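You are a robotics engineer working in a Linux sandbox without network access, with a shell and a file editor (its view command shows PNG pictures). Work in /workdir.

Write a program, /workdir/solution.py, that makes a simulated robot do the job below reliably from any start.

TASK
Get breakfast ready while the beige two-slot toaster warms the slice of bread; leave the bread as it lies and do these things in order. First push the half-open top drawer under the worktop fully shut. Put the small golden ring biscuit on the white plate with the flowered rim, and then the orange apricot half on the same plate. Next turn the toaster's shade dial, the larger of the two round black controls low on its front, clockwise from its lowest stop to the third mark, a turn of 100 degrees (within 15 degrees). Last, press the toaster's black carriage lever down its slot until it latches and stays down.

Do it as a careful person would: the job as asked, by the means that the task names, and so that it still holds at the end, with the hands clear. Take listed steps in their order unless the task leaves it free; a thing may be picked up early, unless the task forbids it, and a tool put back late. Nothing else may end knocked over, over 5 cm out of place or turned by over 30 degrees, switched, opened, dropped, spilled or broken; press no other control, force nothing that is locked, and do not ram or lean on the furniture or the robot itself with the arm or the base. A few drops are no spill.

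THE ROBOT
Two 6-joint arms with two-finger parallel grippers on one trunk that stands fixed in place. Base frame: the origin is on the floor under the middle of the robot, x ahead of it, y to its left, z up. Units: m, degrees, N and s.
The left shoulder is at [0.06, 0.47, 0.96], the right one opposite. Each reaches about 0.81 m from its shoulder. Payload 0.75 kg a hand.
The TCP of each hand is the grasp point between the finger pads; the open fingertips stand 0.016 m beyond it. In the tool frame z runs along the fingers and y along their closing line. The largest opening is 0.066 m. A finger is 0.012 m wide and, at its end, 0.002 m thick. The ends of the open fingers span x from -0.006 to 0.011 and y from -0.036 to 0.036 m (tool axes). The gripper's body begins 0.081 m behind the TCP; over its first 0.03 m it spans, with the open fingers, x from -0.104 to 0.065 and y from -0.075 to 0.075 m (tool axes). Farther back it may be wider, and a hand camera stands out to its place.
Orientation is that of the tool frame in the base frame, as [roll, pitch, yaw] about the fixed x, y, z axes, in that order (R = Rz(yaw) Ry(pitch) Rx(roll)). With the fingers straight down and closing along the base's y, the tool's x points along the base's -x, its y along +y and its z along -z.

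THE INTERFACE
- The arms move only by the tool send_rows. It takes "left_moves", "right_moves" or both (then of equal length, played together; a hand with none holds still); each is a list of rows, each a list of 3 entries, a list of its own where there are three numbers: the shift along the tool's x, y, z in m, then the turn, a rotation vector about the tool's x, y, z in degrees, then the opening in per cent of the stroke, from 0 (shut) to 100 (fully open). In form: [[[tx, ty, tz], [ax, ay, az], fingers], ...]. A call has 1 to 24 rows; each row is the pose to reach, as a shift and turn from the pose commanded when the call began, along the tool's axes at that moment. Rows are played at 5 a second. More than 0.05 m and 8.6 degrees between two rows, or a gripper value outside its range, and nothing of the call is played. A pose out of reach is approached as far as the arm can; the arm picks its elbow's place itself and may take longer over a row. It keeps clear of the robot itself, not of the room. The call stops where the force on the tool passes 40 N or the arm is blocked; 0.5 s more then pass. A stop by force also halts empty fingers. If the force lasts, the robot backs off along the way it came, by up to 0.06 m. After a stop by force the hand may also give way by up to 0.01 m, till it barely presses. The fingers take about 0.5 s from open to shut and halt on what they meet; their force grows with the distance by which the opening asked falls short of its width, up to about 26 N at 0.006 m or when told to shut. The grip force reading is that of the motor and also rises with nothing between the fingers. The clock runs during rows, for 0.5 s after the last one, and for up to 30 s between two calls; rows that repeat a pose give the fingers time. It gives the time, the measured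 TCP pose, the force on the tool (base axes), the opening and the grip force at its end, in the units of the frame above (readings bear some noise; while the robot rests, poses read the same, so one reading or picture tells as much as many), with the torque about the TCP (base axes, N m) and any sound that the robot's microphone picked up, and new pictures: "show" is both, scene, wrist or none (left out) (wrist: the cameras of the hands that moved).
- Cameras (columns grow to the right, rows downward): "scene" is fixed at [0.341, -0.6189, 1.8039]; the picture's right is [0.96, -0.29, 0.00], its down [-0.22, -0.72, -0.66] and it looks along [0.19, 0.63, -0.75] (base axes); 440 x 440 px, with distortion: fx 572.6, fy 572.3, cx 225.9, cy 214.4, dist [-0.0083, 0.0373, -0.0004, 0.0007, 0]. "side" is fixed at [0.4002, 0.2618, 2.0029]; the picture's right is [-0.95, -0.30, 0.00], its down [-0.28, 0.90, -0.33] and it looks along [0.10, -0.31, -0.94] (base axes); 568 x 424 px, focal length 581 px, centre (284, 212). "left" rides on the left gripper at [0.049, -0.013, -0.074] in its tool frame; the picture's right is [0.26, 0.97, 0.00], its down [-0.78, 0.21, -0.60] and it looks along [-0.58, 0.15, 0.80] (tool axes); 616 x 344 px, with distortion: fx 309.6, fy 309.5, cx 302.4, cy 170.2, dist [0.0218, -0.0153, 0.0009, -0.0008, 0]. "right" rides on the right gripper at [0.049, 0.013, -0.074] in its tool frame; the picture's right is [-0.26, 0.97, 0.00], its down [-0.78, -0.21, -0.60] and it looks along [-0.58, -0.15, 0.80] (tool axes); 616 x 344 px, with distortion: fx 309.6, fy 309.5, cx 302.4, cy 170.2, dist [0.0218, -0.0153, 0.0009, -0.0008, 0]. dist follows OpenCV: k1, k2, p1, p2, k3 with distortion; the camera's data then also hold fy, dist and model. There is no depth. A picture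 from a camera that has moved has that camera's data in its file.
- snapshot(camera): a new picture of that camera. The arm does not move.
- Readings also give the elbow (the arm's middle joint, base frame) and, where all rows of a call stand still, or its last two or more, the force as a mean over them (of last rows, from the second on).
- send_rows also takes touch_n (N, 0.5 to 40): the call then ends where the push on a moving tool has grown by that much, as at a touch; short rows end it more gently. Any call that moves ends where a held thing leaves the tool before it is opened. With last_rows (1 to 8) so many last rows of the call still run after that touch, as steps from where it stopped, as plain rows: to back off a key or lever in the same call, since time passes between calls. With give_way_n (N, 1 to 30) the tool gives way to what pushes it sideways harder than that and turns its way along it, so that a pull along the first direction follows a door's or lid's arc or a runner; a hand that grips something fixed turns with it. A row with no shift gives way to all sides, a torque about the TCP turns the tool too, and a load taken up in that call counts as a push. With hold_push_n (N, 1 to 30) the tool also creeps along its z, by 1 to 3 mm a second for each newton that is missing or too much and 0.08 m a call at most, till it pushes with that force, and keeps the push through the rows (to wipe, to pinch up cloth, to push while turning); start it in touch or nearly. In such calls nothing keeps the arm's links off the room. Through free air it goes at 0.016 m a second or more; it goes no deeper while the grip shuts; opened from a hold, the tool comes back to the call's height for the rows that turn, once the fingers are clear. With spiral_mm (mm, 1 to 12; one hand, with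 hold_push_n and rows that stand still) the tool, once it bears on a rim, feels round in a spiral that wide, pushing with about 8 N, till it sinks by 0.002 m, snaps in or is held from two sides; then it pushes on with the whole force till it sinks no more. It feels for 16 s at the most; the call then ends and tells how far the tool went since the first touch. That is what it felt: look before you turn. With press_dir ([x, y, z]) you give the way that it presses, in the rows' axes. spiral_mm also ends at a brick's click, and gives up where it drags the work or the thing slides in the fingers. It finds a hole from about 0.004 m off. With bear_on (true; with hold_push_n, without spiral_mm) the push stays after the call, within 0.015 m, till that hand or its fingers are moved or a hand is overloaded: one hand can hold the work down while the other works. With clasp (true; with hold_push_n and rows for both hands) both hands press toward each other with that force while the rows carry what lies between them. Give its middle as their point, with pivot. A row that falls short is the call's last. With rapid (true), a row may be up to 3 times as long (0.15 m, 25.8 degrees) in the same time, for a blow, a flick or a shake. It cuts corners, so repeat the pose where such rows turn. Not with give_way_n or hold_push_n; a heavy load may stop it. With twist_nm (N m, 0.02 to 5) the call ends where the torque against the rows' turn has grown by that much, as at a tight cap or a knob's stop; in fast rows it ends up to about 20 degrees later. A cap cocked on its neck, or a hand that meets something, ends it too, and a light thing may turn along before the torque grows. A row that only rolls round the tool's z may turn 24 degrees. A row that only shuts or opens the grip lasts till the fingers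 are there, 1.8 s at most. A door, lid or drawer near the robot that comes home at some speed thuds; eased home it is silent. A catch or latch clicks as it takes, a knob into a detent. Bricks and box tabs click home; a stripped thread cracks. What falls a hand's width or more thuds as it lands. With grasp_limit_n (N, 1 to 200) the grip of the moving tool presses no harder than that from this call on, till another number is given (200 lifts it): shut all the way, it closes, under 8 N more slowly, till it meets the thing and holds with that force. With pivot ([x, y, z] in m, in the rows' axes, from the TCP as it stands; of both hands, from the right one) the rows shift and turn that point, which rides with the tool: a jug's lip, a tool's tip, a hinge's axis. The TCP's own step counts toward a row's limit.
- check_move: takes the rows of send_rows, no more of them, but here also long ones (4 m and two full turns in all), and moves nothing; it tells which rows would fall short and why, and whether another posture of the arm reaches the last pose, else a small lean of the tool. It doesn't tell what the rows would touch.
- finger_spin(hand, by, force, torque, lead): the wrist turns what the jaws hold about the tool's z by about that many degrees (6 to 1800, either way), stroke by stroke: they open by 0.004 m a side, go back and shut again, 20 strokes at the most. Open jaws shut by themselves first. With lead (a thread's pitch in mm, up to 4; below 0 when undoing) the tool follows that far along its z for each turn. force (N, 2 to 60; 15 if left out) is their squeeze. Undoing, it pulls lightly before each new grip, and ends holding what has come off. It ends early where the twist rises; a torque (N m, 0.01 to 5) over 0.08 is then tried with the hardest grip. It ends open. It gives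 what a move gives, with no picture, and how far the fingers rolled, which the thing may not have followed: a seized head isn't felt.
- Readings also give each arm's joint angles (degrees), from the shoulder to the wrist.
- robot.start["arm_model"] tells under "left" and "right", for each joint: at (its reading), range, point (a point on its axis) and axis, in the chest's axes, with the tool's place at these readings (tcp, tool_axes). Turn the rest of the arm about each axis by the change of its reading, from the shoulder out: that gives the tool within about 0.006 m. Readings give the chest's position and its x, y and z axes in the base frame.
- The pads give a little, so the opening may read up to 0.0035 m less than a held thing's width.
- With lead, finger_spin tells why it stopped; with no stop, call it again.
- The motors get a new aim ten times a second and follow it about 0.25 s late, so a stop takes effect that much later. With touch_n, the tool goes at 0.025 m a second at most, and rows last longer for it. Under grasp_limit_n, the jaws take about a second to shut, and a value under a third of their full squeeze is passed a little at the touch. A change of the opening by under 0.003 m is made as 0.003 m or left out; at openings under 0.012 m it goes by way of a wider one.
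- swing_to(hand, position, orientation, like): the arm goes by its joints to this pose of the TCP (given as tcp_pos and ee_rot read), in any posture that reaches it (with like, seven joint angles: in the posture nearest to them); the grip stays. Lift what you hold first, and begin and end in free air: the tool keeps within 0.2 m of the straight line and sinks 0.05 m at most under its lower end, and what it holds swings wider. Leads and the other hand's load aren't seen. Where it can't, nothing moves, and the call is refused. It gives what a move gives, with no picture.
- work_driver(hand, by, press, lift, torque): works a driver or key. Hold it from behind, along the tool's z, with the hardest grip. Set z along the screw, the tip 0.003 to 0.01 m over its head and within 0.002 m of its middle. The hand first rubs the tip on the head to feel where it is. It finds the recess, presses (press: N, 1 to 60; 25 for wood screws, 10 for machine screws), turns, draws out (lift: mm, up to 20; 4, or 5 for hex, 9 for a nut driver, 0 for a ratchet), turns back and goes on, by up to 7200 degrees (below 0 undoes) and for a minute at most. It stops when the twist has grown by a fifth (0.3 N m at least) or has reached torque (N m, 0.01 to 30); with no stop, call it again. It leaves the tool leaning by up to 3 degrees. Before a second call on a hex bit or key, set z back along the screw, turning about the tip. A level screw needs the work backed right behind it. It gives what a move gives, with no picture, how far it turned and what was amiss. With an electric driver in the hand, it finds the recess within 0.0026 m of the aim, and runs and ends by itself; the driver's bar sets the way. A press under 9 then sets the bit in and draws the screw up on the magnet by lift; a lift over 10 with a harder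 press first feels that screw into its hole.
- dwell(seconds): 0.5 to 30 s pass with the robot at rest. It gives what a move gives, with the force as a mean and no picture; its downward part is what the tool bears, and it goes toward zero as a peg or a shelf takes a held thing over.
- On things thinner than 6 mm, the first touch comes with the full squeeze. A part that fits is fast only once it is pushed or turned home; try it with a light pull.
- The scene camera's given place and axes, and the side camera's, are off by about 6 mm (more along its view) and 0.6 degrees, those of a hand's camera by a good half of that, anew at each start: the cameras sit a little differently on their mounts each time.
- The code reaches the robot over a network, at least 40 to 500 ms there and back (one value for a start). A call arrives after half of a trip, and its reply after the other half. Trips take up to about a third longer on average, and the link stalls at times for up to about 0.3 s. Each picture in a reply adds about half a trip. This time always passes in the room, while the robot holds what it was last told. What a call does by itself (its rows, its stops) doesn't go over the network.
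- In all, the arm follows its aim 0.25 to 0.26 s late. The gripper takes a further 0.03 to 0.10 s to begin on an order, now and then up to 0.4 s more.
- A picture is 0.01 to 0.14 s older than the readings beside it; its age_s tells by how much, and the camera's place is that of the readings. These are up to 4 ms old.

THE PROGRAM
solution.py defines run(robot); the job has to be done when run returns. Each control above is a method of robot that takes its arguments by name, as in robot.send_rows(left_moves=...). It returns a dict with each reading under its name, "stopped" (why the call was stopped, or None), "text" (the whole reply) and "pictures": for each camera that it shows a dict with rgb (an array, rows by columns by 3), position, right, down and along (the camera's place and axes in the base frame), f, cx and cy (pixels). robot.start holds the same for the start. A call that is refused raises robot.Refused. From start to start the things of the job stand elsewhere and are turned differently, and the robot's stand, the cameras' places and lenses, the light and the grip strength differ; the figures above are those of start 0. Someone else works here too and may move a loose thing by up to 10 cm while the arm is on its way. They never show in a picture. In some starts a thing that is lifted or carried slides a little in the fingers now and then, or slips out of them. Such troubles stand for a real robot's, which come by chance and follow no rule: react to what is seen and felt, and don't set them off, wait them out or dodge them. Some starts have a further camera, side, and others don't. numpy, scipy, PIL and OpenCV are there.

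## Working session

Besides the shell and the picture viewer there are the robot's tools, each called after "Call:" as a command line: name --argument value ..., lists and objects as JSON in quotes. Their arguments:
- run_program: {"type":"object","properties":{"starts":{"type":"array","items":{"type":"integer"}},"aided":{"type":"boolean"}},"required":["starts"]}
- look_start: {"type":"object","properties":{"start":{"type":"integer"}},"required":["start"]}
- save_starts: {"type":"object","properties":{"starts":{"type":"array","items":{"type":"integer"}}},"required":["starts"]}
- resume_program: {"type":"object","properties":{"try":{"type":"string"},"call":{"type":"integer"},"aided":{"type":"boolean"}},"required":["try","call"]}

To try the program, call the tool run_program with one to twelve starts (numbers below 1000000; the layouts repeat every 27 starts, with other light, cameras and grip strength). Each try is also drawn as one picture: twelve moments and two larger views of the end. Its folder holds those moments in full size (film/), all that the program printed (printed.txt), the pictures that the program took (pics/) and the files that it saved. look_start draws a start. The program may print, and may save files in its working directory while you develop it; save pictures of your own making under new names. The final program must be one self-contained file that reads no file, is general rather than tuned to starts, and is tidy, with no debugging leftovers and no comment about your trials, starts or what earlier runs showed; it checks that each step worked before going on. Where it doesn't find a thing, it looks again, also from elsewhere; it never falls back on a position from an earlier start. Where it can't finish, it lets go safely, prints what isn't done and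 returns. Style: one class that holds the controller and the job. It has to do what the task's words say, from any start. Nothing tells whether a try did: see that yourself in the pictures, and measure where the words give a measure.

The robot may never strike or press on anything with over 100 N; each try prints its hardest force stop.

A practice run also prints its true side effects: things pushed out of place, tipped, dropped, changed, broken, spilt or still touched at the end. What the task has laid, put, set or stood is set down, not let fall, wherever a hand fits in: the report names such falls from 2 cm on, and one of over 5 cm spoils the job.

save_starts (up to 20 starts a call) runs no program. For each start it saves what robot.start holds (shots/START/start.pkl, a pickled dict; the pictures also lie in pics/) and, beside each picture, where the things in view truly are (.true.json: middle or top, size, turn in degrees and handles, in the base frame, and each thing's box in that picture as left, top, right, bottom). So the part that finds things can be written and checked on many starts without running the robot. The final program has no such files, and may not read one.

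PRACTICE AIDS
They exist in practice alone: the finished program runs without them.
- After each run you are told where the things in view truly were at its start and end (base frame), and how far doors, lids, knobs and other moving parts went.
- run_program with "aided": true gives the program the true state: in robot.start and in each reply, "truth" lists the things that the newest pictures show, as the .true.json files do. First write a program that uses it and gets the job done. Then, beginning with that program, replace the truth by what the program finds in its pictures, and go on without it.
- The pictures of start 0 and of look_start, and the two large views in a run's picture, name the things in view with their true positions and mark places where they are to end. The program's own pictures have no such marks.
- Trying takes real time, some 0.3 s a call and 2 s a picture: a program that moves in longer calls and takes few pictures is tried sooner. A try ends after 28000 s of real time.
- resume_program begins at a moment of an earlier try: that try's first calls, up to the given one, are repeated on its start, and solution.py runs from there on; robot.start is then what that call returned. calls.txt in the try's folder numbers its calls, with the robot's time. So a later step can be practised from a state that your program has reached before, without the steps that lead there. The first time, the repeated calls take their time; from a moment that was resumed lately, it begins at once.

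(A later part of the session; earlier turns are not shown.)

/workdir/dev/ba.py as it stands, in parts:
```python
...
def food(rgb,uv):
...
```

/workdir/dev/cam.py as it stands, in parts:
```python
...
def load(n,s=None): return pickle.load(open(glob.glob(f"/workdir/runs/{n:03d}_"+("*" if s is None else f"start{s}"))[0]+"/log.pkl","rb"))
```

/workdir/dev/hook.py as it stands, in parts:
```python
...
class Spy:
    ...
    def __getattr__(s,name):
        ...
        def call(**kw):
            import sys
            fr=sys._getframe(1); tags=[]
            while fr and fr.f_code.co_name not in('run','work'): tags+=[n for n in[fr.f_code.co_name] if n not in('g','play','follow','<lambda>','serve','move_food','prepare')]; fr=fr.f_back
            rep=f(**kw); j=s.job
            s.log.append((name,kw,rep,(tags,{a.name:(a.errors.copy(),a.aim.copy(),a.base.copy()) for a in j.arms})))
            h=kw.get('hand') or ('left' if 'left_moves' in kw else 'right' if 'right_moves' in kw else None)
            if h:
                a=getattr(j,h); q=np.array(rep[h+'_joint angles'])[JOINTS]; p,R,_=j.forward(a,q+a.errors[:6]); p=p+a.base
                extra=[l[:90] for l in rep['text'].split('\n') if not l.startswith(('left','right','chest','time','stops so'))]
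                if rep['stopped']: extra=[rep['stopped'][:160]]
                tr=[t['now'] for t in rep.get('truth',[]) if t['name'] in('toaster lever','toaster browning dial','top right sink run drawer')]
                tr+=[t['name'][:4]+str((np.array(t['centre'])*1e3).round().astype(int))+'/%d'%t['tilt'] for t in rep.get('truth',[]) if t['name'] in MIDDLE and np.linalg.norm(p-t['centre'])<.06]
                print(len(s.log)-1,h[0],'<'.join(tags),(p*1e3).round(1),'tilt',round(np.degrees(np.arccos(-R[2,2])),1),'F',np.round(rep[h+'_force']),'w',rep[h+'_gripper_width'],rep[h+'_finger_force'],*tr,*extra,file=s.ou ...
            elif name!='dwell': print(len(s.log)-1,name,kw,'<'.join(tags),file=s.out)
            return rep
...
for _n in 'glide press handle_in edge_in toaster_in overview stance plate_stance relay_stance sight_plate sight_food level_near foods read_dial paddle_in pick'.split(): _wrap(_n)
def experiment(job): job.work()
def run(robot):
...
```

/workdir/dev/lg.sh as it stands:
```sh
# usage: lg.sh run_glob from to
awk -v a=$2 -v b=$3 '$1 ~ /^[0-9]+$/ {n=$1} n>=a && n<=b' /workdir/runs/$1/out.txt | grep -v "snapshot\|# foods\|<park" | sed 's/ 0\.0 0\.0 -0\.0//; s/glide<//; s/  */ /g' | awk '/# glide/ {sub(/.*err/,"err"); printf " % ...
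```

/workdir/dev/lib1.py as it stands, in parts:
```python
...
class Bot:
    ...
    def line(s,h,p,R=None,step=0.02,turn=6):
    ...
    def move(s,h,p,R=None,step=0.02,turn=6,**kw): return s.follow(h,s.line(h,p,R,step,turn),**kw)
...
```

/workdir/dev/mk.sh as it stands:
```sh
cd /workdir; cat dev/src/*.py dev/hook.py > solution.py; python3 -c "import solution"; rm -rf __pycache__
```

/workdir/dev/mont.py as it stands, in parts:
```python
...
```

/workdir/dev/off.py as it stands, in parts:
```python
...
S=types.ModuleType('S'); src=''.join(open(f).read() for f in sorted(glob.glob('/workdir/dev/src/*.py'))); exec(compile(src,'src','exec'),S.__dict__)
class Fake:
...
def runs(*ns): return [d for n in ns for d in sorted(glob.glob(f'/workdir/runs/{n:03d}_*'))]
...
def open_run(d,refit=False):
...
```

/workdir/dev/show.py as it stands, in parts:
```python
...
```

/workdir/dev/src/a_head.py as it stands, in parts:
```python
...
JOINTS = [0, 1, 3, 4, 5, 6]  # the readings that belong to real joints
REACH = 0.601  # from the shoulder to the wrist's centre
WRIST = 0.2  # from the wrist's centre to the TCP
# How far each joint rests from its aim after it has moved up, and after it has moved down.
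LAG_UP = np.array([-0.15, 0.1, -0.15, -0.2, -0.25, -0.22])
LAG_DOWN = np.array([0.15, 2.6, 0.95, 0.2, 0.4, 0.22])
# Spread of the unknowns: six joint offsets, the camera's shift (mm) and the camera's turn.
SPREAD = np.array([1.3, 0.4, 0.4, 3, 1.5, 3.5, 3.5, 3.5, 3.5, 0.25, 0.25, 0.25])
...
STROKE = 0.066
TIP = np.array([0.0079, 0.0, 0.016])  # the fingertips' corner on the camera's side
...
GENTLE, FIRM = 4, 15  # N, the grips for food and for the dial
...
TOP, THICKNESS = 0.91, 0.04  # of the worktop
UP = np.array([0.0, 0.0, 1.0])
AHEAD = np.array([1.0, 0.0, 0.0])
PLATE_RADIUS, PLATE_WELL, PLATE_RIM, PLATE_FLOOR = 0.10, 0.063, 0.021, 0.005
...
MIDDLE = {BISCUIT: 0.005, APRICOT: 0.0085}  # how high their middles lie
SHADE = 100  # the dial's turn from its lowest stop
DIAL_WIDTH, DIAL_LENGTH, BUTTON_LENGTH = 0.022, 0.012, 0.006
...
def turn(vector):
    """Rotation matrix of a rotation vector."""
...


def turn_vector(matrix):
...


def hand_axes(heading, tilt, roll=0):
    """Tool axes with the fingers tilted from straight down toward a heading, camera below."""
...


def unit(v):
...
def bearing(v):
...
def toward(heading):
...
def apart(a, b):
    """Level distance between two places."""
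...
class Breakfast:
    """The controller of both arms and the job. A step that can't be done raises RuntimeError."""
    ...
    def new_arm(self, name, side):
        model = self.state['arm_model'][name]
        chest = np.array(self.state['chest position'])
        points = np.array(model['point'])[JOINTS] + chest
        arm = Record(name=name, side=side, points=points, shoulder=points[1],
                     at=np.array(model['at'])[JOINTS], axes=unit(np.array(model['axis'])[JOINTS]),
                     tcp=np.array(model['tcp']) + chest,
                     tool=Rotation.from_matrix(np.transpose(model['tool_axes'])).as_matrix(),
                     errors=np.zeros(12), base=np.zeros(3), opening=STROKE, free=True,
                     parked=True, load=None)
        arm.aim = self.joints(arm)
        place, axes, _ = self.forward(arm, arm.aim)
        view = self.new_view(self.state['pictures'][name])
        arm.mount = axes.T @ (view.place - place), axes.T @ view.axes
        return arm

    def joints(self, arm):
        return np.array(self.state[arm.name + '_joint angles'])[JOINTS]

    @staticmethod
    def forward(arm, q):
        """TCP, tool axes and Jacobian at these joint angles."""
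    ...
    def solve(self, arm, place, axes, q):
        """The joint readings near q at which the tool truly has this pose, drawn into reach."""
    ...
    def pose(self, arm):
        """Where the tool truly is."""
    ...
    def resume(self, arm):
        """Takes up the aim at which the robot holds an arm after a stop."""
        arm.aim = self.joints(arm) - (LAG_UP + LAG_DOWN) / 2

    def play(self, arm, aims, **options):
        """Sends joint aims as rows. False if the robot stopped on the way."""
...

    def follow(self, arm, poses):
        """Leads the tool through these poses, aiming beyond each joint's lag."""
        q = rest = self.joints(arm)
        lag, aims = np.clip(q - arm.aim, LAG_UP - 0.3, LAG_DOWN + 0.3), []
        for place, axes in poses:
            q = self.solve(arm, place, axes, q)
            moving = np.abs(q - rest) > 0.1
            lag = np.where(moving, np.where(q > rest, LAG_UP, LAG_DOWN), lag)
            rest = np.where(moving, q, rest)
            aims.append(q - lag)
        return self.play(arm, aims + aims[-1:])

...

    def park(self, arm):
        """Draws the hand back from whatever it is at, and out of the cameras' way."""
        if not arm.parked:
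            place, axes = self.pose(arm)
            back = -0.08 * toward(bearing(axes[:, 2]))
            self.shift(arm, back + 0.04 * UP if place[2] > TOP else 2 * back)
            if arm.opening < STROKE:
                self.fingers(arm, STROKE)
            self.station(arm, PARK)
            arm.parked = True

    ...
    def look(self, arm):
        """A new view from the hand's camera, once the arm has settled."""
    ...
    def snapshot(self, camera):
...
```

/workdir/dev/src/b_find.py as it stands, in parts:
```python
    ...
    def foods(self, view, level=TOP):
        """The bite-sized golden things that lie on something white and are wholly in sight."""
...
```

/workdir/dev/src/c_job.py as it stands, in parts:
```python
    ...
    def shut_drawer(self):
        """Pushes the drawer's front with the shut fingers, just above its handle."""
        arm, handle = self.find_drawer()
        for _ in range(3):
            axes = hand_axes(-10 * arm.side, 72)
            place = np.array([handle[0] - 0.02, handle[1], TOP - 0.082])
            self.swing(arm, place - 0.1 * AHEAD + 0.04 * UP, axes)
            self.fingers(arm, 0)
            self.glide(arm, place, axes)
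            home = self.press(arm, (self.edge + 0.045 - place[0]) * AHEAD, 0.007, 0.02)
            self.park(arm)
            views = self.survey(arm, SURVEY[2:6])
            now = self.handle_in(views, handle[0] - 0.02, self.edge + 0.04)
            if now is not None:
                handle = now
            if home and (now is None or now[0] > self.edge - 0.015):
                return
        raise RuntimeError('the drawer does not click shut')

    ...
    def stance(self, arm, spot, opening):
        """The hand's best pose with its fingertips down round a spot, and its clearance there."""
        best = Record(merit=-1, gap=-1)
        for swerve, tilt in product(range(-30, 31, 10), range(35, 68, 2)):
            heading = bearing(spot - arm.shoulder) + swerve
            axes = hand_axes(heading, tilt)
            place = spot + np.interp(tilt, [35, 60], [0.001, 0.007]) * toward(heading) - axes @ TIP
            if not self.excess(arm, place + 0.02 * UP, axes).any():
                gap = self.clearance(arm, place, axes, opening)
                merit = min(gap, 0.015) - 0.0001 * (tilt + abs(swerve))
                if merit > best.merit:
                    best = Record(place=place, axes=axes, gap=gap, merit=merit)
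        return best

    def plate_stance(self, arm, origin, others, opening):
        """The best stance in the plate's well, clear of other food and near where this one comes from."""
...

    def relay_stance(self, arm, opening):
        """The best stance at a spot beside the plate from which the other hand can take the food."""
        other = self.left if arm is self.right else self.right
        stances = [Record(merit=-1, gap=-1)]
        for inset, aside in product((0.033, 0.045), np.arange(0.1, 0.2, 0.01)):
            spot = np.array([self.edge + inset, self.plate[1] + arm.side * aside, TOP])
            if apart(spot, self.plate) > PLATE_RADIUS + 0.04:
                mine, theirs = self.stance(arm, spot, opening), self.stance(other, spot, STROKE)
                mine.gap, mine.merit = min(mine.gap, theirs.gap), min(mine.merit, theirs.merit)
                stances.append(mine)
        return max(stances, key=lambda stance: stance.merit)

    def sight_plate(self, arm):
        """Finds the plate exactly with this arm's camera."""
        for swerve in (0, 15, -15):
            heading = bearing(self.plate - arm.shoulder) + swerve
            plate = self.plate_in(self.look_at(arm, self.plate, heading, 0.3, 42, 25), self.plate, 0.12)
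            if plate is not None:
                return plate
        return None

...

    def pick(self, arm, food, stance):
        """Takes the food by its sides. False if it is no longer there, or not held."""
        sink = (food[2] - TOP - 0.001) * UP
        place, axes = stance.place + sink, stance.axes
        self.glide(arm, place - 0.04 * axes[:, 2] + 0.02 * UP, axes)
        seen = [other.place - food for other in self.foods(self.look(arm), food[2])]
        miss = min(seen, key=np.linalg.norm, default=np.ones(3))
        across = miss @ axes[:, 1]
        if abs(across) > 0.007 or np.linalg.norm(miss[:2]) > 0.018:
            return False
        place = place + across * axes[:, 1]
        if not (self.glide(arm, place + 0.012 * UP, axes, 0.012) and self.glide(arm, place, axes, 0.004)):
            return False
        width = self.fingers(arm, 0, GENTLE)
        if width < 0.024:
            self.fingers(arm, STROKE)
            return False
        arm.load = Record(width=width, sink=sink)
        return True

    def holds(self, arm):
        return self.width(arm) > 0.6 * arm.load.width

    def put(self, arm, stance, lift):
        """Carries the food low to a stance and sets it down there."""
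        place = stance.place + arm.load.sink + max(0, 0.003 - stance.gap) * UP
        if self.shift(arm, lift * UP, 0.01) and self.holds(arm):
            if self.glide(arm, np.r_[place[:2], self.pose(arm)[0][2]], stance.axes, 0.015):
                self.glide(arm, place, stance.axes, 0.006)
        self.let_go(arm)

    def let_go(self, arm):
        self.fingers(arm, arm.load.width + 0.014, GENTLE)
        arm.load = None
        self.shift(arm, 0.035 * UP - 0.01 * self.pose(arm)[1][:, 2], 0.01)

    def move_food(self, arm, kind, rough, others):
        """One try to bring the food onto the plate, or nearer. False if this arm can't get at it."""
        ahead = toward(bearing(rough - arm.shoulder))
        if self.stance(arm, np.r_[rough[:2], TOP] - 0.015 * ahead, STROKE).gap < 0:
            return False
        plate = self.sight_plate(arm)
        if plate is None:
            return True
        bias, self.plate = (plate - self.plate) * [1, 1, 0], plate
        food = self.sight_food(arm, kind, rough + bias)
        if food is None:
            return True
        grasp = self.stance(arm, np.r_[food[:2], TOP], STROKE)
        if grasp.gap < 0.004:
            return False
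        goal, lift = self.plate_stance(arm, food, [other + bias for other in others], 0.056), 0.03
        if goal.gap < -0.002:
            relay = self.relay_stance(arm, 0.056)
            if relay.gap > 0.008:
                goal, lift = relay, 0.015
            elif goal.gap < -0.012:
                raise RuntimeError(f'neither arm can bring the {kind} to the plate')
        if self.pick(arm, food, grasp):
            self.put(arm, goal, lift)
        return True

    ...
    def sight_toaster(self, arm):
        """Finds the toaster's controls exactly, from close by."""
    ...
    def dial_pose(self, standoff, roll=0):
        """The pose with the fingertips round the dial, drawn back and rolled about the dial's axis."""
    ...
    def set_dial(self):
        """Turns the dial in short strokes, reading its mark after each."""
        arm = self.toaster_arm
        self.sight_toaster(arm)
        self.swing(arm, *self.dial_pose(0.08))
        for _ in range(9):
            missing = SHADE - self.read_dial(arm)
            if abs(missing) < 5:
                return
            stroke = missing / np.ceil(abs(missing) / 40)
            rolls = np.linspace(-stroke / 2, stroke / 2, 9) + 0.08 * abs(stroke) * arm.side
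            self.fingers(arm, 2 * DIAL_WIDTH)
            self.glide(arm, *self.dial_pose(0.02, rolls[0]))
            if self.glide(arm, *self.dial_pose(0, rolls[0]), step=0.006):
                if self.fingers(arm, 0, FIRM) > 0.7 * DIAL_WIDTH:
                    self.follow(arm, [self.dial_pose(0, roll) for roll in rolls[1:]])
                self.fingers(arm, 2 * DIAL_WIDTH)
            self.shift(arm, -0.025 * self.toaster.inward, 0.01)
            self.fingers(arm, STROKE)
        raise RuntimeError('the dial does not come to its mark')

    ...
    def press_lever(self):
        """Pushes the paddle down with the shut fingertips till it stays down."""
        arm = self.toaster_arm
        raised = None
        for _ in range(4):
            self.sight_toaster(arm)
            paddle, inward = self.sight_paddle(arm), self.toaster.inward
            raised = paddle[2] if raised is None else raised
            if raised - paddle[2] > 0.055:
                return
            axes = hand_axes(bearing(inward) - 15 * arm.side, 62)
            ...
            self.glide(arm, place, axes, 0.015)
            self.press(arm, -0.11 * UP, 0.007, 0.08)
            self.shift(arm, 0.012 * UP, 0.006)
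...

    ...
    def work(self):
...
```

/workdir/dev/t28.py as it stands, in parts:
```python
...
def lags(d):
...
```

```bash
cd /workdir; sh dev/lg.sh 013_start0 215 290 170; ls runs/013_start0 runs/013_start0/film; cat runs/013_start0/calls.txt | sed -n '100,112p'
```

```text
215 r set_dial [ 677.7 -148.7 949.7] tilt 57.8 F [26. 18. -4.] w 0.0218 15.7 0.0 104.6 -0.0 heard: click
216 r fingers<set_dial [ 677.3 -148.8 949.6] tilt 57.8 F [0. 1. 0.] w 0.0441 0.0 0.0 100.6 -0.0
217 r shift<set_dial [ 651.7 -148.8 946. ] tilt 57.5 F [20. 14. -5.] w 0.0441 0.0 0.0 100.6 -0.0 err [-0.6 0.4 -3.6]
218 r fingers<set_dial [ 651.3 -149.1 945.5] tilt 57.2 F [-2. -2. -1.] w 0.0659 0.1 0.0 100.6 -0.0
219 r read_dial<set_dial [ 638.2 -148.8 955.2] tilt 57.1 F [-2. -4. -7.] w 0.0659 0.0 0.0 100.6 -0.0 err [ 0. -0.1 -0.5]
 # read_dial 96.2769
222 r look_at<front_view<sight_toaster<press_lever [ 574. -198.4 1039.4] tilt 42.1 F [-3. 1. -9.] w 0.0659 0.0 0.0 100.6 -0.0 err [ 0. -0.2 2.8]
225 r look_at<front_view<sight_toaster<press_lever [ 559.9 -165.4 1034.7] tilt 41.7 F [-16. -12. -7.] w 0.0659 0.1 0.0 100.6 -0.0 err [ 0.1 0.1 -2. ]
228 r look_at<front_view<sight_toaster<press_lever [ 553.8 -129.7 1034.3] tilt 41.7 F [-17. -18. -8.] w 0.0659 0.0 0.0 100.6 -0.0 err [-0.7 0.5 -2.4]
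 # toaster_in {dial=[ 0.6908 -0.1478 0.9496] inward=[ 1. 0.0041 -0. ]}
231 r look_at<front_view<sight_paddle<press_lever [ 547.9 -140.6 1026.4] tilt 41.8 F [17. 17. 4.] w 0.0659 0.1 0.0 100.6 -0.0 err [-0.1 0.4 -0.9]
 # paddle_in [ 0.6787 -0.1179 1.0686]
234 r swing<press_lever [ 596.2 -116.7 1073.8] tilt 59.2 F [18. 14. 4.] w 0.0659 0.2 0.0 100.6 -0.0
235 r fingers<press_lever [ 596.8 -117.6 1074.8] tilt 59.4 F [15. 11. 2.] w 0.0 20.2 0.0 100.6 -0.0
236 r press_lever [ 673.8 -120. 1100.5] tilt 61.5 F [-28. -17. -11.] w 0.0 20.4 0.0 100.6 -0.0 err [ 0.1 0.6 -4.5]
237 r press<press_lever [ 674.5 -118.8 1090.7] tilt 61.1 F [13. 9. 9.] w 0.0 19.8 0.0 100.6 -0.0
238 r press<press_lever [ 675.2 -119.4 1086.4] tilt 62.0 F [24. 16. 13.] w 0.0 20.3 0.0 100.5 0.0046
239 r press<press_lever [ 675. -122.4 1082.9] tilt 62.1 F [17. 12. 10.] w 0.0 20.7 0.0 100.5 0.0084
240 r press<press_lever [ 674.7 -122.3 1080.1] tilt 61.9 F [17. 11. 11.] w 0.0 20.5 0.0 100.5 0.0104
241 r press<press_lever [ 672.7 -119.9 1075.3] tilt 61.6 F [22. 14. 14.] w 0.0 19.7 0.0 100.4 0.0158
242 r press<press_lever [ 672.3 -118.2 1072.3] tilt 61.6 F [21. 14. 16.] w 0.0 20.4 0.0 100.4 0.0187
243 r press<press_lever [ 673. -118.6 1067.3] tilt 61.5 F [20. 14. 15.] w 0.0 20.6 0.0 100.4 0.0232
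244 r press<press_lever [ 673.7 -119.6 1061.9] tilt 61.9 F [20. 14. 17.] w 0.0 20.9 0.0 100.4 0.0285
245 r press<press_lever [ 673.5 -119.3 1059. ] tilt 62.1 F [19. 13. 18.] w 0.0 20.8 0.0 100.3 0.0321
246 r press<press_lever [ 673.2 -120. 1057. ] tilt 61.7 F [16. 10. 16.] w 0.0 20.8 0.0 100.3 0.0328
247 r press<press_lever [ 673.3 -121.2 1053.7] tilt 61.6 F [16. 12. 18.] w 0.0 21.1 0.0 100.3 0.0371
248 r press<press_lever [ 674.7 -122.6 1052.8] tilt 62.1 F [11. 8. 17.] w 0.0 20.4 0.0 100.3 0.038
249 r press<press_lever [ 674.2 -120.8 1048.6] tilt 61.7 F [-3. -2. 12.] w 0.0 20.6 0.0 100.2 0.042
250 r press<press_lever [ 673.9 -120.4 1042.9] tilt 61.6 F [12. 8. 21.] w 0.0 20.6 0.0 100.2 0.0475
251 r press<press_lever [ 673.6 -120.3 1040.9] tilt 61.6 F [ 9. 7. 19.] w 0.0 20.4 0.0 100.2 0.0495
252 r press<press_lever [ 673.7 -119.6 1035.7] tilt 61.8 F [12. 7. 22.] w 0.0 20.5 0.0 100.2 0.0544
253 r press<press_lever [ 673.4 -120. 1015.3] tilt 60.5 F [ 6. 4. 16.] w 0.0 20.8 0.0 100.2 0.0756
254 r press<press_lever [ 674.7 -118.2 1015.7] tilt 61.8 F [14. 11. 20.] w 0.0 20.5 0.0 100.2 0.0757
255 r press<press_lever [ 672.7 -118.5 1014.5] tilt 62.3 F [16. 12. 21.] w 0.0 20.7 0.0 100.2 0.0759
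256 r press<press_lever [ 673.2 -119.8 1014.3] tilt 62.3 F [10. 8. 22.] w 0.0 20.7 0.0 100.1 0.076
257 r press<press_lever [ 672.7 -121.1 1014.9] tilt 61.6 F [-19. -12. 18.] w 0.0 20.4 0.0 100.1 0.076
258 r press<press_lever [ 673.3 -121.1 1014.6] tilt 61.9 F [-11. -7. 24.] w 0.0 20.4 0.0 100.1 0.076
259 r press<press_lever [ 673.8 -120.1 1014.9] tilt 62.1 F [-19. -11. 23.] w 0.0 20.2 0.0 100.1 0.076
260 r press<press_lever [ 674.1 -118.7 1014.7] tilt 62.3 F [-6. -1. 29.] w 0.0 20.6 0.0 100.1 0.076
261 r press<press_lever [ 674.1 -118.8 1014.3] tilt 62.4 F [ 6. 6. 33.] w 0.0 20.2 0.0 100.1 0.076
262 r press<press_lever [ 674.2 -118.9 1014.4] tilt 62.4 F [-1. 0. 33.] w 0.0 20.1 0.0 100.1 0.076
 # press False
263 r shift<press_lever [ 674.5 -119.5 1022.8] tilt 62.1 F [ 2. 0. -7.] w 0.0 20.4 0.0 100.1 0.0754 err [ 0.3 -0.6 -3.6]
264 r shift<press_lever [ 594. -117.9 1042.2] tilt 62.1 F [18. 13. -0.] w 0.0 20.4 0.0 100.1 0.0754 err [-0.5 1.9 -0.6]
265 r fingers<press_lever [ 594.2 -118.3 1042.3] tilt 62.1 F [2. 2. 2.] w 0.0655 0.0 0.0 100.1 0.0754
266 r look_at<front_view<sight_toaster<press_lever [ 572.7 -197.1 1038.2] tilt 42.1 F [ 0. 1. -9.] w 0.0655 0.0 0.0 100.1 0.0754 err [-0.5 0.1 1.5]
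269 r look_at<front_view<sight_toaster<press_lever [ 559.9 -165.4 1034.1] tilt 41.7 F [-16. -13. -6.] w 0.0655 0.1 0.0 100.1 0.0754 err [ 0.6 -1.1 -2.7]
272 r look_at<front_view<sight_toaster<press_lever [ 554.5 -128.7 1033.9] tilt 41.8 F [-17. -17. -8.] w 0.0655 0.1 0.0 100.1 0.0754 err [ 0.2 0.4 -2.8]
 # toaster_in {dial=[ 0.6913 -0.1476 0.9494] inward=[ 0.9999 0.0128 -0. ]}
275 r look_at<front_view<sight_paddle<press_lever [ 548.4 -141.7 1026.1] tilt 41.9 F [17. 17. 4.] w 0.0655 0.1 0.0 100.1 0.0754 err [-0. 0.4 -1. ]
 # paddle_in [ 0.6789 -0.1178 0.9944] err [-0.4 -0.6 2.1]

runs/013_start0:
calls.txt
film
film.png
log.pkl
out.txt
pics
printed.txt
solution.py

runs/013_start0/film:
00_0s.png
01_25s.png
02_51s.png
03_80s.png
04_103s.png
05_125s.png
06_153s.png
07_171s.png
08_204s.png
09_253s.png
10_314s.png
11_380s.png
100 121.8 s snapshot
101 125.1 s send_rows
102 126.3 s dwell
103 126.5 s snapshot
104 128.3 s send_rows
105 129.8 s send_rows
106 136.4 s send_rows
107 138.6 s send_rows
108 141.6 s send_rows
109 143.8 s send_rows
110 145.3 s send_rows
111 147.4 s send_rows
112 149.3 s send_rows
```

```bash
cd /workdir/dev; cat > t30.py <<'E'
from off import *
L=pickle.load(open(runs(13)[0]+'/log.pkl','rb'))
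for i in (106,107,110,142,143,144,145,166,167,192):
    name,kw,rep,info=L[i]; h='left' if 'left_moves' in kw else 'right'
    print(i,round(rep['time']-L[i-1][2]['time'],2),rep[h+'_gripper_width'],rep[h+'_finger_force'],{k:v for k,v in kw.items() if 'moves' not in k},kw[h+'_moves'][0][2])
print(L[106][2]['text'])
print([ (t['name'],t) for t in L[106][2]['truth'] if t['name'] in('ring biscuit',)])
print([ (t['name'],t) for t in L[142][2]['truth'] if 'apri' in t['name'] or 'plate' in t['name']])
E
python3 t30.py; grep -n "" ../runs/013_start0/out.txt | grep "snapshot.*pick"; ls ../runs/013_start0/pics | head -80 | tr '\n' ' '
```

```text
106 6.6 0.0488 1.1 {'grasp_limit_n': 4} 0.0
107 2.2 0.0386 5.7 {} 0.0
110 1.5 0.0624 0.1 {'grasp_limit_n': 4} 95.15151515151517
142 6.1 0.0433 3.0 {'grasp_limit_n': 4} 0.0
143 1.6 0.0273 0.0 {} 0.0
144 1.2 0.009 0.6 {} 0.0
145 1.7 0.0 20.1 {} 0.0
166 3.7 0.0363 2.6 {'grasp_limit_n': 4} 0.0
167 1.9 0.0351 3.6 {} 0.0
192 2.1 0.0218 12.5 {'grasp_limit_n': 15} 0.0
time: 136.4
left_tcp_pos: [0.69, 0.2582, 0.9363]
left_ee_rot: [-178.0, 38.0, 165.3]
left_force: [-11.0, 3.7, 1.9]
left_mean force: [2.54, -0.73, 7.06]
left_torque: [-0.12, -0.27, 0.03]
left_gripper_width: 0.0488
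left_finger_force: 1.1
left_joint angles: [18.7, 42.2, 0.0, 57.1, -0.7, 42.7, 3.6]
left_elbow: [0.2931, 0.3911, 1.1419]
right_tcp_pos: [0.3055, -0.4645, 1.1476]
right_ee_rot: [176.9, 2.0, -174.7]
right_force: [3.8, 0.0, 1.2]
right_mean force: [4.31, 0.46, 1.46]
right_torque: [-0.07, -0.06, -0.06]
right_gripper_width: 0.0655
right_finger_force: 0.0
right_joint angles: [-1.4, -20.3, 0.0, 93.8, 3.4, 104.8, -5.9]
right_elbow: [0.0121, -0.4691, 1.2621]
left joints allow a turn about the tool's z of: [180.0, -170.0]
chest position: [-0.0001, -0.0, 0.96]
chest axes: [[1.0, 0.0, 0.0001], [0.0, 1.0, 0.0], [-0.0001, 0.0, 1.0]]
[('ring biscuit', {'name': 'ring biscuit', 'centre': [0.696, 0.261, 0.915], 'size': [0.039, 0.045, 0.011], 'yaw': -159.0, 'tilt': 0, 'foot_top_z': [0.91, 0.921]})]
[('floral plate', {'name': 'floral plate', 'centre': [0.663, 0.101, 0.92], 'size': [0.2, 0.2, 0.021], 'yaw': 88.0, 'tilt': 0, 'foot_top_z': [0.91, 0.931]}), ('apricot half', {'name': 'apricot half', 'centre': [0.609, -0.094, 0.918], 'size': [0.041, 0.035, 0.017], 'yaw': 25.0, 'tilt': 0, 'foot_top_z': [0.91, 0.927]})]
98:103 snapshot {'camera': 'left'} snapshot<look<pick
161:139 snapshot {'camera': 'right'} snapshot<look<pick
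202:163 snapshot {'camera': 'left'} snapshot<look<pick
000_left.json 000_left.png 000_right.json 000_right.png 000_scene.json 000_scene.png 000_side.json 000_side.png 002_left.json 002_left.png 005_left.json 005_left.png 009_left.json 009_left.png 012_left.json 012_left.png 016_left.json 016_left.png 019_left.json 019_left.png 023_left.json 023_left.png 026_left.json 026_left.png 030_left.json 030_left.png 034_right.json 034_right.png 037_right.json 037_right.png 041_right.json 041_right.png 044_right.json 044_right.png 048_right.json 048_right.png 051_right.json 051_right.png 055_right.json 055_right.png 058_right.json 058_right.png 062_right.json 062_right.png 095_right.json 095_right.png 099_right.json 099_right.png 102_right.json 102_right.png 106_right.json 106_right.png 108_scene.json 108_scene.png 111_left.json 111_left.png 115_left.json 115_left.png 118_left.json 118_left.png 122_left.json 122_left.png 137_scene.json 137_scene.png 138_scene.json 138_scene.png 141_left.json 141_left.png 144_left.json 144_left.png 148_left.json 148_left.png 154_right.json 154_right.png 157_right.json 157_right.png 160_right.json 160_right.png 164_right.json 164_right.png 
```

```bash
cd /workdir; python3 dev/show.py 2 1 013_start0:103,139,163,136
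```

```text
Traceback (most recent call last):
  File "/workdir/dev/show.py", line 8, in <module>
    run=glob.glob(f'/workdir/runs/{int(a[0]):03d}_'+(f'start{a[1]}' if len(a)>1 else '*'))[0]; L=pickle.load(open(run+'/log.pkl','rb'))
        ~~~~~~~~~~~~~~~~~~~~~~~~~~~~~~~~~~~~~~~~~~~~~~~~~~~~~~~~~~~~~~~~~~~~~~~~~~~~~~~~~~^^^
IndexError: list index out of range
```

View /workdir/dev/a.png

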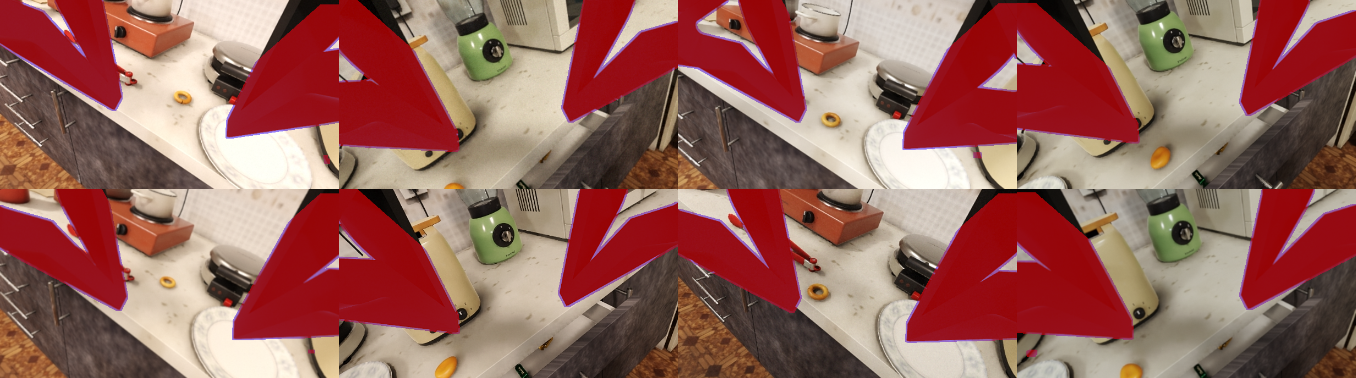

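```bash
cd /workdir; python3 dev/show.py 2 1 13:103,139,163,136
```

```text
(no output)
```

View /workdir/dev/a.png

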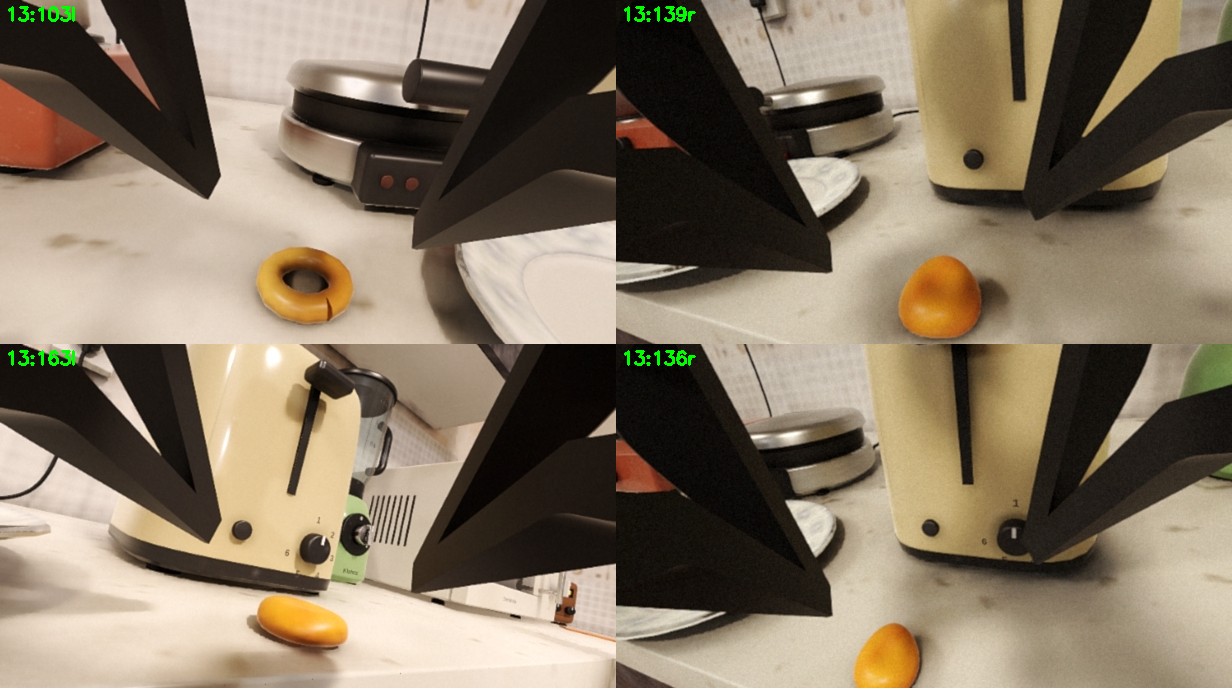

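```bash
cd /workdir/dev; cat > t31.py <<'E'
from off import *
for d in runs(13)+runs(12)[:2]:
    L=pickle.load(open(d+'/log.pkl','rb')); j=S.Breakfast(Fake(L))
    for a in j.arms:
        D=[]
        for name,kw,rep,info in L:
            if a.name+'_joint angles' in rep and (a.name+'_moves' in kw or kw.get('hand')==a.name):
                j.state=rep; p=j.forward(a,j.joints(a))[0]; D.append(np.array(rep[a.name+'_tcp_pos'])-p)
        D=np.array(D)*1e3
        if len(D): print(d[-12:],a.name,len(D),D.mean(0).round(2),D.std(0).round(2),np.abs(D).max(0).round(1))
print(L[0][2]['arm_model']['left'])
E
python3 t31.py
```

```text
s/013_start0 left 44 [-0.03  0.09 -0.13] [0.25 0.26 0.37] [0.5 0.6 1. ]
s/013_start0 right 126 [0.03 0.04 0.01] [0.2  0.31 0.37] [0.6 0.7 1. ]
s/012_start0 left 69 [-0.05  0.   -0.04] [0.17 0.3  0.32] [0.4 0.7 0.8]
s/012_start0 right 37 [ 0.1 -0.  -0. ] [0.19 0.3  0.25] [0.5 0.6 0.6]
{'at': [-0.15, -19.25, 0.0, 90.76, 0.0, 108.85, -0.13], 'range': [[-175.0, 175.0], [-104.0, 70.0], [0.0, 0.0], [2.0, 178.0], [-175.0, 175.0], [-105.0, 126.0], [-175.0, 175.0]], 'point': [[0.06, 0.47, -0.0481], [0.06, 0.47, 0.0], [0.06, 0.47, 0.0], [0.0173, 0.4699, 0.3029], [0.207, 0.4704, 0.3663], [0.3018, 0.4706, 0.398], [0.3012, 0.4706, 0.2933]], 'axis': [[0.0, 0.0, -1.0], [-0.0026, 1.0, 0.0], [0.0, 0.0, 0.0], [-0.0026, 1.0, 0.0], [-0.9484, -0.0025, -0.3171], [-0.0026, 1.0, 0.0], [0.0062, 0.0, 1.0]], 'slides': [False, False, False, False, False, False, False], 'tcp': [0.3007, 0.4706, 0.1983], 'tool_axes': [[-1.0, -0.0012, 0.0054], [-0.0012, 1.0, 0.0], [-0.0054, 0.0, -1.0]]}
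```

```bash
cd /workdir/dev; cat > t32.py <<'E'
from off import *
j,V,T,L=open_run(runs(13)[0])
j.edge=0.575; j.plate=np.array([0.662,0.10,0.931]); j.toaster=S.Record(dial=np.array([0.691,-0.149,0.949]),inward=np.array([1.,0,0]))
for a in j.arms: a.base=np.zeros(3)
for arm,op in((j.left,0.066),(j.right,0.056)):
  print(arm.name)
  for y in np.arange(-0.01,-0.111,-0.01):
    row=[]
    for x in(0.595,0.60,0.605,0.61,0.62,0.63):
        s=j.stance(arm,np.array([x,y,0.91]),op)
        row.append('%5.1f t%2.0f h%3.0f'%(s.gap*1e3,np.degrees(np.arccos(-s.axes[2,2])),S.bearing(s.axes[:,2])) if s.gap>-1 else ' '*14)
    print('%5.2f'%y,' | '.join(row))
E
python3 t32.py
```

```text
left
-0.01  -3.4 t51 h-12 |  -6.7 t53 h-12 | -10.5 t45 h-41 | -11.3 t45 h-41 | -10.6 t49 h-41 |  -9.9 t51 h-40
-0.02  -1.2 t47 h-22 |  -1.6 t55 h-12 |  -1.9 t57 h-12 |  -6.6 t47 h-42 |  -8.4 t51 h-41 | -10.0 t53 h-41
-0.03   7.8 t67 h-13 |   4.7 t59 h-13 |   4.3 t61 h-13 |   2.4 t63 h-12 |  -6.3 t53 h-42 |  -8.3 t55 h-41
-0.04  14.7 t67 h-14 |  11.5 t61 h-13 |  10.9 t63 h-13 |   9.0 t65 h-13 |  -4.3 t55 h-42 |  -6.6 t59 h-42
-0.05  17.4 t55 h-24 |  14.1 t57 h-24 |  16.1 t67 h-14 |   7.6 t61 h-23 |   1.3 t65 h-23 |  -5.2 t61 h-42
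-0.06  23.6 t59 h-25 |  20.3 t61 h-24 |  17.1 t63 h-24 |  13.8 t63 h-24 |   7.8 t67 h-23 |  -6.8 t65 h-43
-0.07  16.6 t57 h-35 |  26.0 t63 h-25 |  22.9 t65 h-25 |  19.8 t67 h-24 |   2.5 t65 h-34 |  -8.3 t67 h-43
-0.08  13.8 t59 h-46 |  26.8 t67 h-26 |  12.3 t63 h-35 |   9.0 t65 h-35 |   2.0 t67 h-44 |               
-0.09  15.1 t63 h-56 |  17.7 t65 h-36 |  14.6 t67 h-36 |   7.5 t67 h-46 |                |               
-0.10  26.8 t67 h-37 |   8.7 t67 h-47 |                |                |                |               
-0.11                |                |                |                |                |               
right
-0.01  14.5 t39 h 41 |  16.3 t41 h 50 |  18.0 t43 h 60 |  14.8 t45 h 60 |   8.6 t47 h 59 |   3.3 t51 h 59
-0.02  21.3 t37 h 40 |  17.8 t37 h 40 |  14.6 t39 h 40 |  16.9 t41 h 49 |  16.5 t45 h 59 |  11.4 t49 h 58
-0.03  28.4 t35 h 39 |  25.2 t35 h 39 |  22.2 t37 h 39 |  19.3 t37 h 39 |  14.1 t41 h 38 |  14.1 t43 h 48
-0.04  35.7 t35 h 39 |  30.7 t35 h 39 |  25.7 t35 h 38 |  24.6 t37 h 38 |  18.6 t39 h 38 |  16.7 t43 h 37
-0.05  35.7 t35 h 38 |  30.7 t35 h 38 |  25.7 t35 h 38 |  20.7 t35 h 37 |  18.6 t39 h 37 |  16.8 t43 h 36
-0.06  35.7 t35 h 37 |  30.7 t35 h 37 |  25.7 t35 h 37 |  20.7 t35 h 37 |  18.7 t39 h 36 |  16.9 t43 h 36
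-0.07  35.7 t35 h 37 |  30.7 t35 h 37 |  25.7 t35 h 36 |  20.7 t35 h 36 |  18.8 t39 h 36 |  17.1 t43 h 35
-0.08  35.7 t35 h 36 |  30.7 t35 h 36 |  25.7 t35 h 36 |  20.7 t35 h 35 |  18.9 t39 h 35 |  17.2 t43 h 34
-0.09  35.7 t35 h 35 |  30.7 t35 h 35 |  25.7 t35 h 35 |  20.7 t35 h 35 |  14.8 t37 h 34 |  17.4 t43 h 34
-0.10  35.7 t35 h 35 |  30.7 t35 h 34 |  25.7 t35 h 34 |  20.7 t35 h 34 |  14.9 t37 h 33 |  17.5 t43 h 33
-0.11  35.7 t35 h 34 |  30.7 t35 h 34 |  25.7 t35 h 33 |  20.7 t35 h 33 |  14.9 t37 h 33 |  17.7 t43 h 32
```

```bash
cd /workdir/dev; python3 - <<'E'
import re
p='src/a_head.py'; s=open(p).read()
def rep(a,b,cnt=1):
    global s
    assert s.count(a)==cnt,(a,s.count(a)); s=s.replace(a,b)
rep('''LAG_UP = np.array([-0.15, 0.1, -0.15, -0.2, -0.25, -0.22])
LAG_DOWN = np.array([0.15, 2.6, 0.95, 0.2, 0.4, 0.22])
''','''LAGS = np.array([[-0.15, 0.25, -0.15, -0.2, -0.25, -0.22], [0.15, 2.7, 0.95, 0.2, 0.4, 0.22]])
''')
rep('''errors=np.zeros(12), base=np.zeros(3), opening=STROKE, free=True,
                     parked=True, load=None)''','''errors=np.zeros(12), base=np.zeros(3), lags=LAGS, opening=STROKE, free=True,
                     parked=True, load=None)''')
rep('''        return np.array(self.state[arm.name + '_joint angles'])[JOINTS]
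''','''        """The joint readings, refined by the finer reading of the TCP."""
        q = np.array(self.state[arm.name + '_joint angles'])[JOINTS]
        place, _, jacobian = self.forward(arm, q)
        return q + np.degrees(np.linalg.pinv(jacobian[:3]) @ (self.state[arm.name + '_tcp_pos'] - place))
''')
rep('''self.joints(arm) - (LAG_UP + LAG_DOWN) / 2''','''self.joints(arm) - arm.lags.mean(axis=0)''')
a=s.index('    def follow(self'); b=s.index('    def park(self')
s=s[:a]+'''    def follow(self, arm, poses, touching=False):
        """Leads the tool through these poses, aiming beyond each joint's lag.

        A move that ends in free air corrects the lags by what it misses its end.
        """
        q = rest = self.joints(arm)
        lag, way, aims = np.clip(q - arm.aim, arm.lags[0] - 0.3, arm.lags[1] + 0.3), np.zeros(6), []
        for place, axes in poses:
            q = self.solve(arm, place, axes, q)
            moving = np.abs(q - rest) > 0.1
            way, rest = np.where(moving, np.sign(q - rest), way), np.where(moving, q, rest)
            lag = np.where(moving, np.where(way > 0, *arm.lags), lag)
            aims.append(q - lag)
        if not self.play(arm, aims + aims[-1:]):
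            return False
        if not touching:
            rates = 0.55 * np.abs(way) + 0.2 * np.array([way, -way])
            arm.lags = np.clip(arm.lags + rates * np.clip(self.joints(arm) - q, -0.6, 0.6),
                               LAGS - 0.9, LAGS + 0.9)
        return True

    def glide(self, arm, place, axes=None, step=0.02, touching=False):
        """A straight move."""
        start, start_axes = self.pose(arm)
        spin = np.zeros(3) if axes is None else turn_vector(axes @ start_axes.T)
        count = max(np.linalg.norm(place - start) / step, np.linalg.norm(spin) / 6)
        return self.follow(arm, [(start + share * (place - start), turn(share * spin) @ start_axes)
                                 for share in np.linspace(0, 1, int(count) + 2)[1:]], touching)

    def shift(self, arm, way, step=0.02):
        return self.glide(arm, self.pose(arm)[0] + way, step=step)

    def settle(self, arm, place, axes, step, tolerance):
        """A straight move, repeated till the height is right."""
        for _ in range(4):
            if not self.glide(arm, place, axes, step):
                return False
            if abs(self.pose(arm)[0][2] - place[2]) < tolerance:
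                break
        return True

    def press(self, arm, way, patience):
        """Pushes along a way in short strides, keeping to its line. True at a click.

        It gives up when so many strides near the way's end have brought it no farther.
        """
        start, axes = self.pose(arm)
        length, way, gone = np.linalg.norm(way), unit(way), [0] * (patience + 1)
        for _ in range(int(3 * length / STRIDE)):
            q = self.joints(arm)
            ahead = self.solve(arm, start + (gone[-1] + STRIDE) * way, axes, q)
            moved = self.play(arm, [arm.aim + ahead - q])
            if 'click' in self.state.get('heard', ''):
                return True
            gone.append((self.pose(arm)[0] - start) @ way)
            stalled = gone[-1] > 0.7 * length and gone[-1] - gone[-1 - patience] < 0.0015
            if stalled or not moved or gone[-1] > length:
                break
        return False

    def fingers(self, arm, opening, force=FIRM):
        """Opens or shuts the grip, and gives the opening at which it came to rest."""
        arm.opening = min(opening, STROKE)
        self.play(arm, [arm.aim] * 2, grasp_limit_n=force)
        return self.width(arm)

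    def width(self, arm):
        """The opening, once the fingers are at rest."""
        name = arm.name + '_gripper_width'
        for _ in range(12):
            before = self.state[name]
            if abs(before - arm.opening) < 0.002:
                break
            self.play(arm, [arm.aim])
            if abs(self.state[name] - before) < 0.0006:
                break
        return self.state[name]

'''+s[b:]
rep('''WRIST = 0.2  # from the wrist's centre to the TCP
''','''WRIST = 0.2  # from the wrist's centre to the TCP
STRIDE = 0.007  # of a push
''')
open(p,'w').write(s)

p='src/c_job.py'; s=open(p).read()
rep('''        for _ in range(3):
            axes = hand_axes(-10 * arm.side, 72)''','''        for patience in (2, 3, 4):
            axes = hand_axes(-10 * arm.side, 72)''')
rep('''* AHEAD, 0.007, 0.02)''','''* AHEAD, patience)''')
rep('''        for _ in range(4):
            self.sight_toaster(arm)
            paddle''','''        for patience in (2, 4, 6, 6):
            self.sight_toaster(arm)
            paddle''')
rep('''-0.11 * UP, 0.007, 0.08)''','''-0.11 * UP, patience)''')
rep('''self.follow(arm, [self.dial_pose(0, roll) for roll in rolls[1:]])''','''self.follow(arm, [self.dial_pose(0, roll) for roll in rolls[1:]], touching=True)''')
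rep('''best = Record(place=place, axes=axes, gap=gap, merit=merit)''','''best = Record(place=place, axes=axes, tilt=tilt, gap=gap, merit=merit)''')
a=s.index('    def relay_stance('); b=s.index('    def sight_plate(')
s=s[:a]+'''    def relay_stance(self, arm, opening):
        """The best stance at a spot beside the plate round which the other hand can take the food."""
        other = self.left if arm is self.right else self.right
        stances = [Record(merit=-1, gap=-1)]
        for inset, aside in product((0.028, 0.04), np.arange(0.1, 0.2, 0.01)):
            spot = np.array([self.edge + inset, self.plate[1] + arm.side * aside, TOP])
            if apart(spot, self.plate) > PLATE_RADIUS + 0.04:
                both = [self.stance(other, spot + 0.01 * toward(way), STROKE) for way in (-60, 0, 60)]
                both.append(self.stance(arm, spot, opening))
                both[-1].gap, both[-1].merit = min(s.gap for s in both), min(s.merit for s in both)
                stances.append(both[-1])
        return max(stances, key=lambda stance: stance.merit)

'''+s[b:]
a=s.index('    def pick('); b=s.index('    def move_food(')
s=s[:a]+'''    def pick(self, arm, food, stance):
        """Takes the food by its sides. False if it is no longer there, or not held.

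        The fingertips feel for the worktop and then rise just clear of it, to shut freely.
        """
        place, axes = stance.place + (food[2] - TOP) * UP, stance.axes
        self.glide(arm, place - 0.04 * axes[:, 2] + 0.02 * UP, axes)
        seen = [other.place - food for other in self.foods(self.look(arm), food[2])]
        miss = min(seen, key=np.linalg.norm, default=np.ones(3))
        across = miss @ axes[:, 1]
        if abs(across) > 0.007 or np.linalg.norm(miss[:2]) > 0.018:
            return False
        place = place + across * axes[:, 1]
        if not (self.glide(arm, place + 0.012 * UP, axes, 0.012)
                and self.glide(arm, place - 0.003 * UP, axes, 0.004, touching=True)):
            return False
        place[2] = self.pose(arm)[0][2] + 0.0018
        self.settle(arm, place, axes, 0.001, 0.0012)
        width = self.fingers(arm, 0, GENTLE)
        if width < LEAST_WIDTH:
            self.fingers(arm, STROKE)
            return False
        arm.load = Record(width=width, rise=self.pose(arm)[0][2] - stance.place[2], stance=stance)
        return True

    def carry(self, arm, stance, height):
        """Takes the food up to this height, and then over a stance. False if it is lost on the way."""
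        level = (TOP + height + arm.load.rise) * UP
        (start, start_axes), flat = self.pose(arm), np.array([1, 1, 0])
        for place, axes, step in ((start, start_axes, 0.01), (stance.place, stance.axes, 0.015)):
            if not (self.settle(arm, place * flat + level - (axes @ TIP) * UP, axes, step, 0.004)
                    and self.width(arm) > LEAST_WIDTH):
                return False
        return True

    def put(self, arm, stance):
        """Lowers the food till its lowest side all but touches."""
        lean = 0.018 * np.sin(np.radians(abs(stance.tilt - arm.load.stance.tilt)))
        place = stance.place + (arm.load.rise + max(0.0015 + lean, 0.003 - stance.gap)) * UP
        if self.glide(arm, place + 0.008 * UP, stance.axes, 0.006):
            self.glide(arm, place, stance.axes, 0.003, touching=True)

    def let_go(self, arm):
        self.fingers(arm, arm.load.width + 0.014, GENTLE)
        arm.load = None
        self.shift(arm, 0.035 * UP - 0.01 * self.pose(arm)[1][:, 2], 0.01)

'''+s[b:]
rep('''goal, lift = self.plate_stance(arm, food, [other + bias for other in others], 0.056), 0.03''','''goal, height = self.plate_stance(arm, food, [other + bias for other in others], 0.056), 0.034''')
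rep('''            if relay.gap > 0.008:
                goal, lift = relay, 0.015''','''            if relay.gap > 0.004:
                goal, height = relay, 0.013''')
rep('''            self.put(arm, goal, lift)
''','''            if self.carry(arm, goal, height):
                self.put(arm, goal)
            self.let_go(arm)
''')
open(p,'w').write(s)
p='src/a_head.py'; s=open(p).read()
rep('''SHADE = 100''','''LEAST_WIDTH = 0.024  # a grip that shuts farther holds neither
SHADE = 100''')
open(p,'w').write(s)

p='hook.py'; s=open(p).read()
rep('''def experiment(job): job.work()''','''_put=Breakfast.put
def _put2(s,arm,stance):
    for c in s.fixed_cameras: s.snapshot(c)
    s.look(arm); _put(s,arm,stance)
Breakfast.put=_put2
def experiment(job): job.work()''')
rep('''t['name'] in MIDDLE and np.linalg.norm(p-t['centre'])<.06]''','''(t['name'] in MIDDLE and np.linalg.norm(p-t['centre'])<.06 or 'plate' in t['name'] and 'let_go' in tags)]''')
rep("not in('g','play'","not in('_put2','g','play'")
open(p,'w').write(s)
E
sh mk.sh; python3 t32.py | head -3; cat > t33.py <<'E'
from off import *
j,V,T,L=open_run(runs(13)[0])
j.edge=0.575; j.toaster=S.Record(dial=np.array([0.691,-0.149,0.949]),inward=np.array([1.,0,0]))
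for a in j.arms: a.base=np.zeros(3)
for pl in([.662,.10],[.652,.108],[.655,.118],[.67,.095]):
    j.plate=np.r_[pl,.931]; t=time.time(); s=j.relay_stance(j.right,.056); print(pl,s.place.round(3),s.gap,s.tilt,time.time()-t)
E
python3 t33.py
```

```text
left
-0.01  -3.4 t51 h-12 |  -6.7 t53 h-12 | -10.5 t45 h-41 | -11.3 t45 h-41 | -10.6 t49 h-41 |  -9.9 t51 h-40
-0.02  -1.2 t47 h-22 |  -1.6 t55 h-12 |  -1.9 t57 h-12 |  -6.6 t47 h-42 |  -8.4 t51 h-41 | -10.0 t53 h-41
[0.662, 0.1] [ 0.602 -0.061  0.928] 0.0097604581515085 35 0.8623101711273193
[0.652, 0.108] [ 0.602 -0.073  0.928] 0.008906142141617682 35 0.8139996528625488
[0.655, 0.118] [ 0.602 -0.063  0.928] 0.015443634707507998 35 0.9225907325744629
[0.67, 0.095] [ 0.602 -0.066  0.928] 0.012255899532056764 35 0.9060957431793213
```

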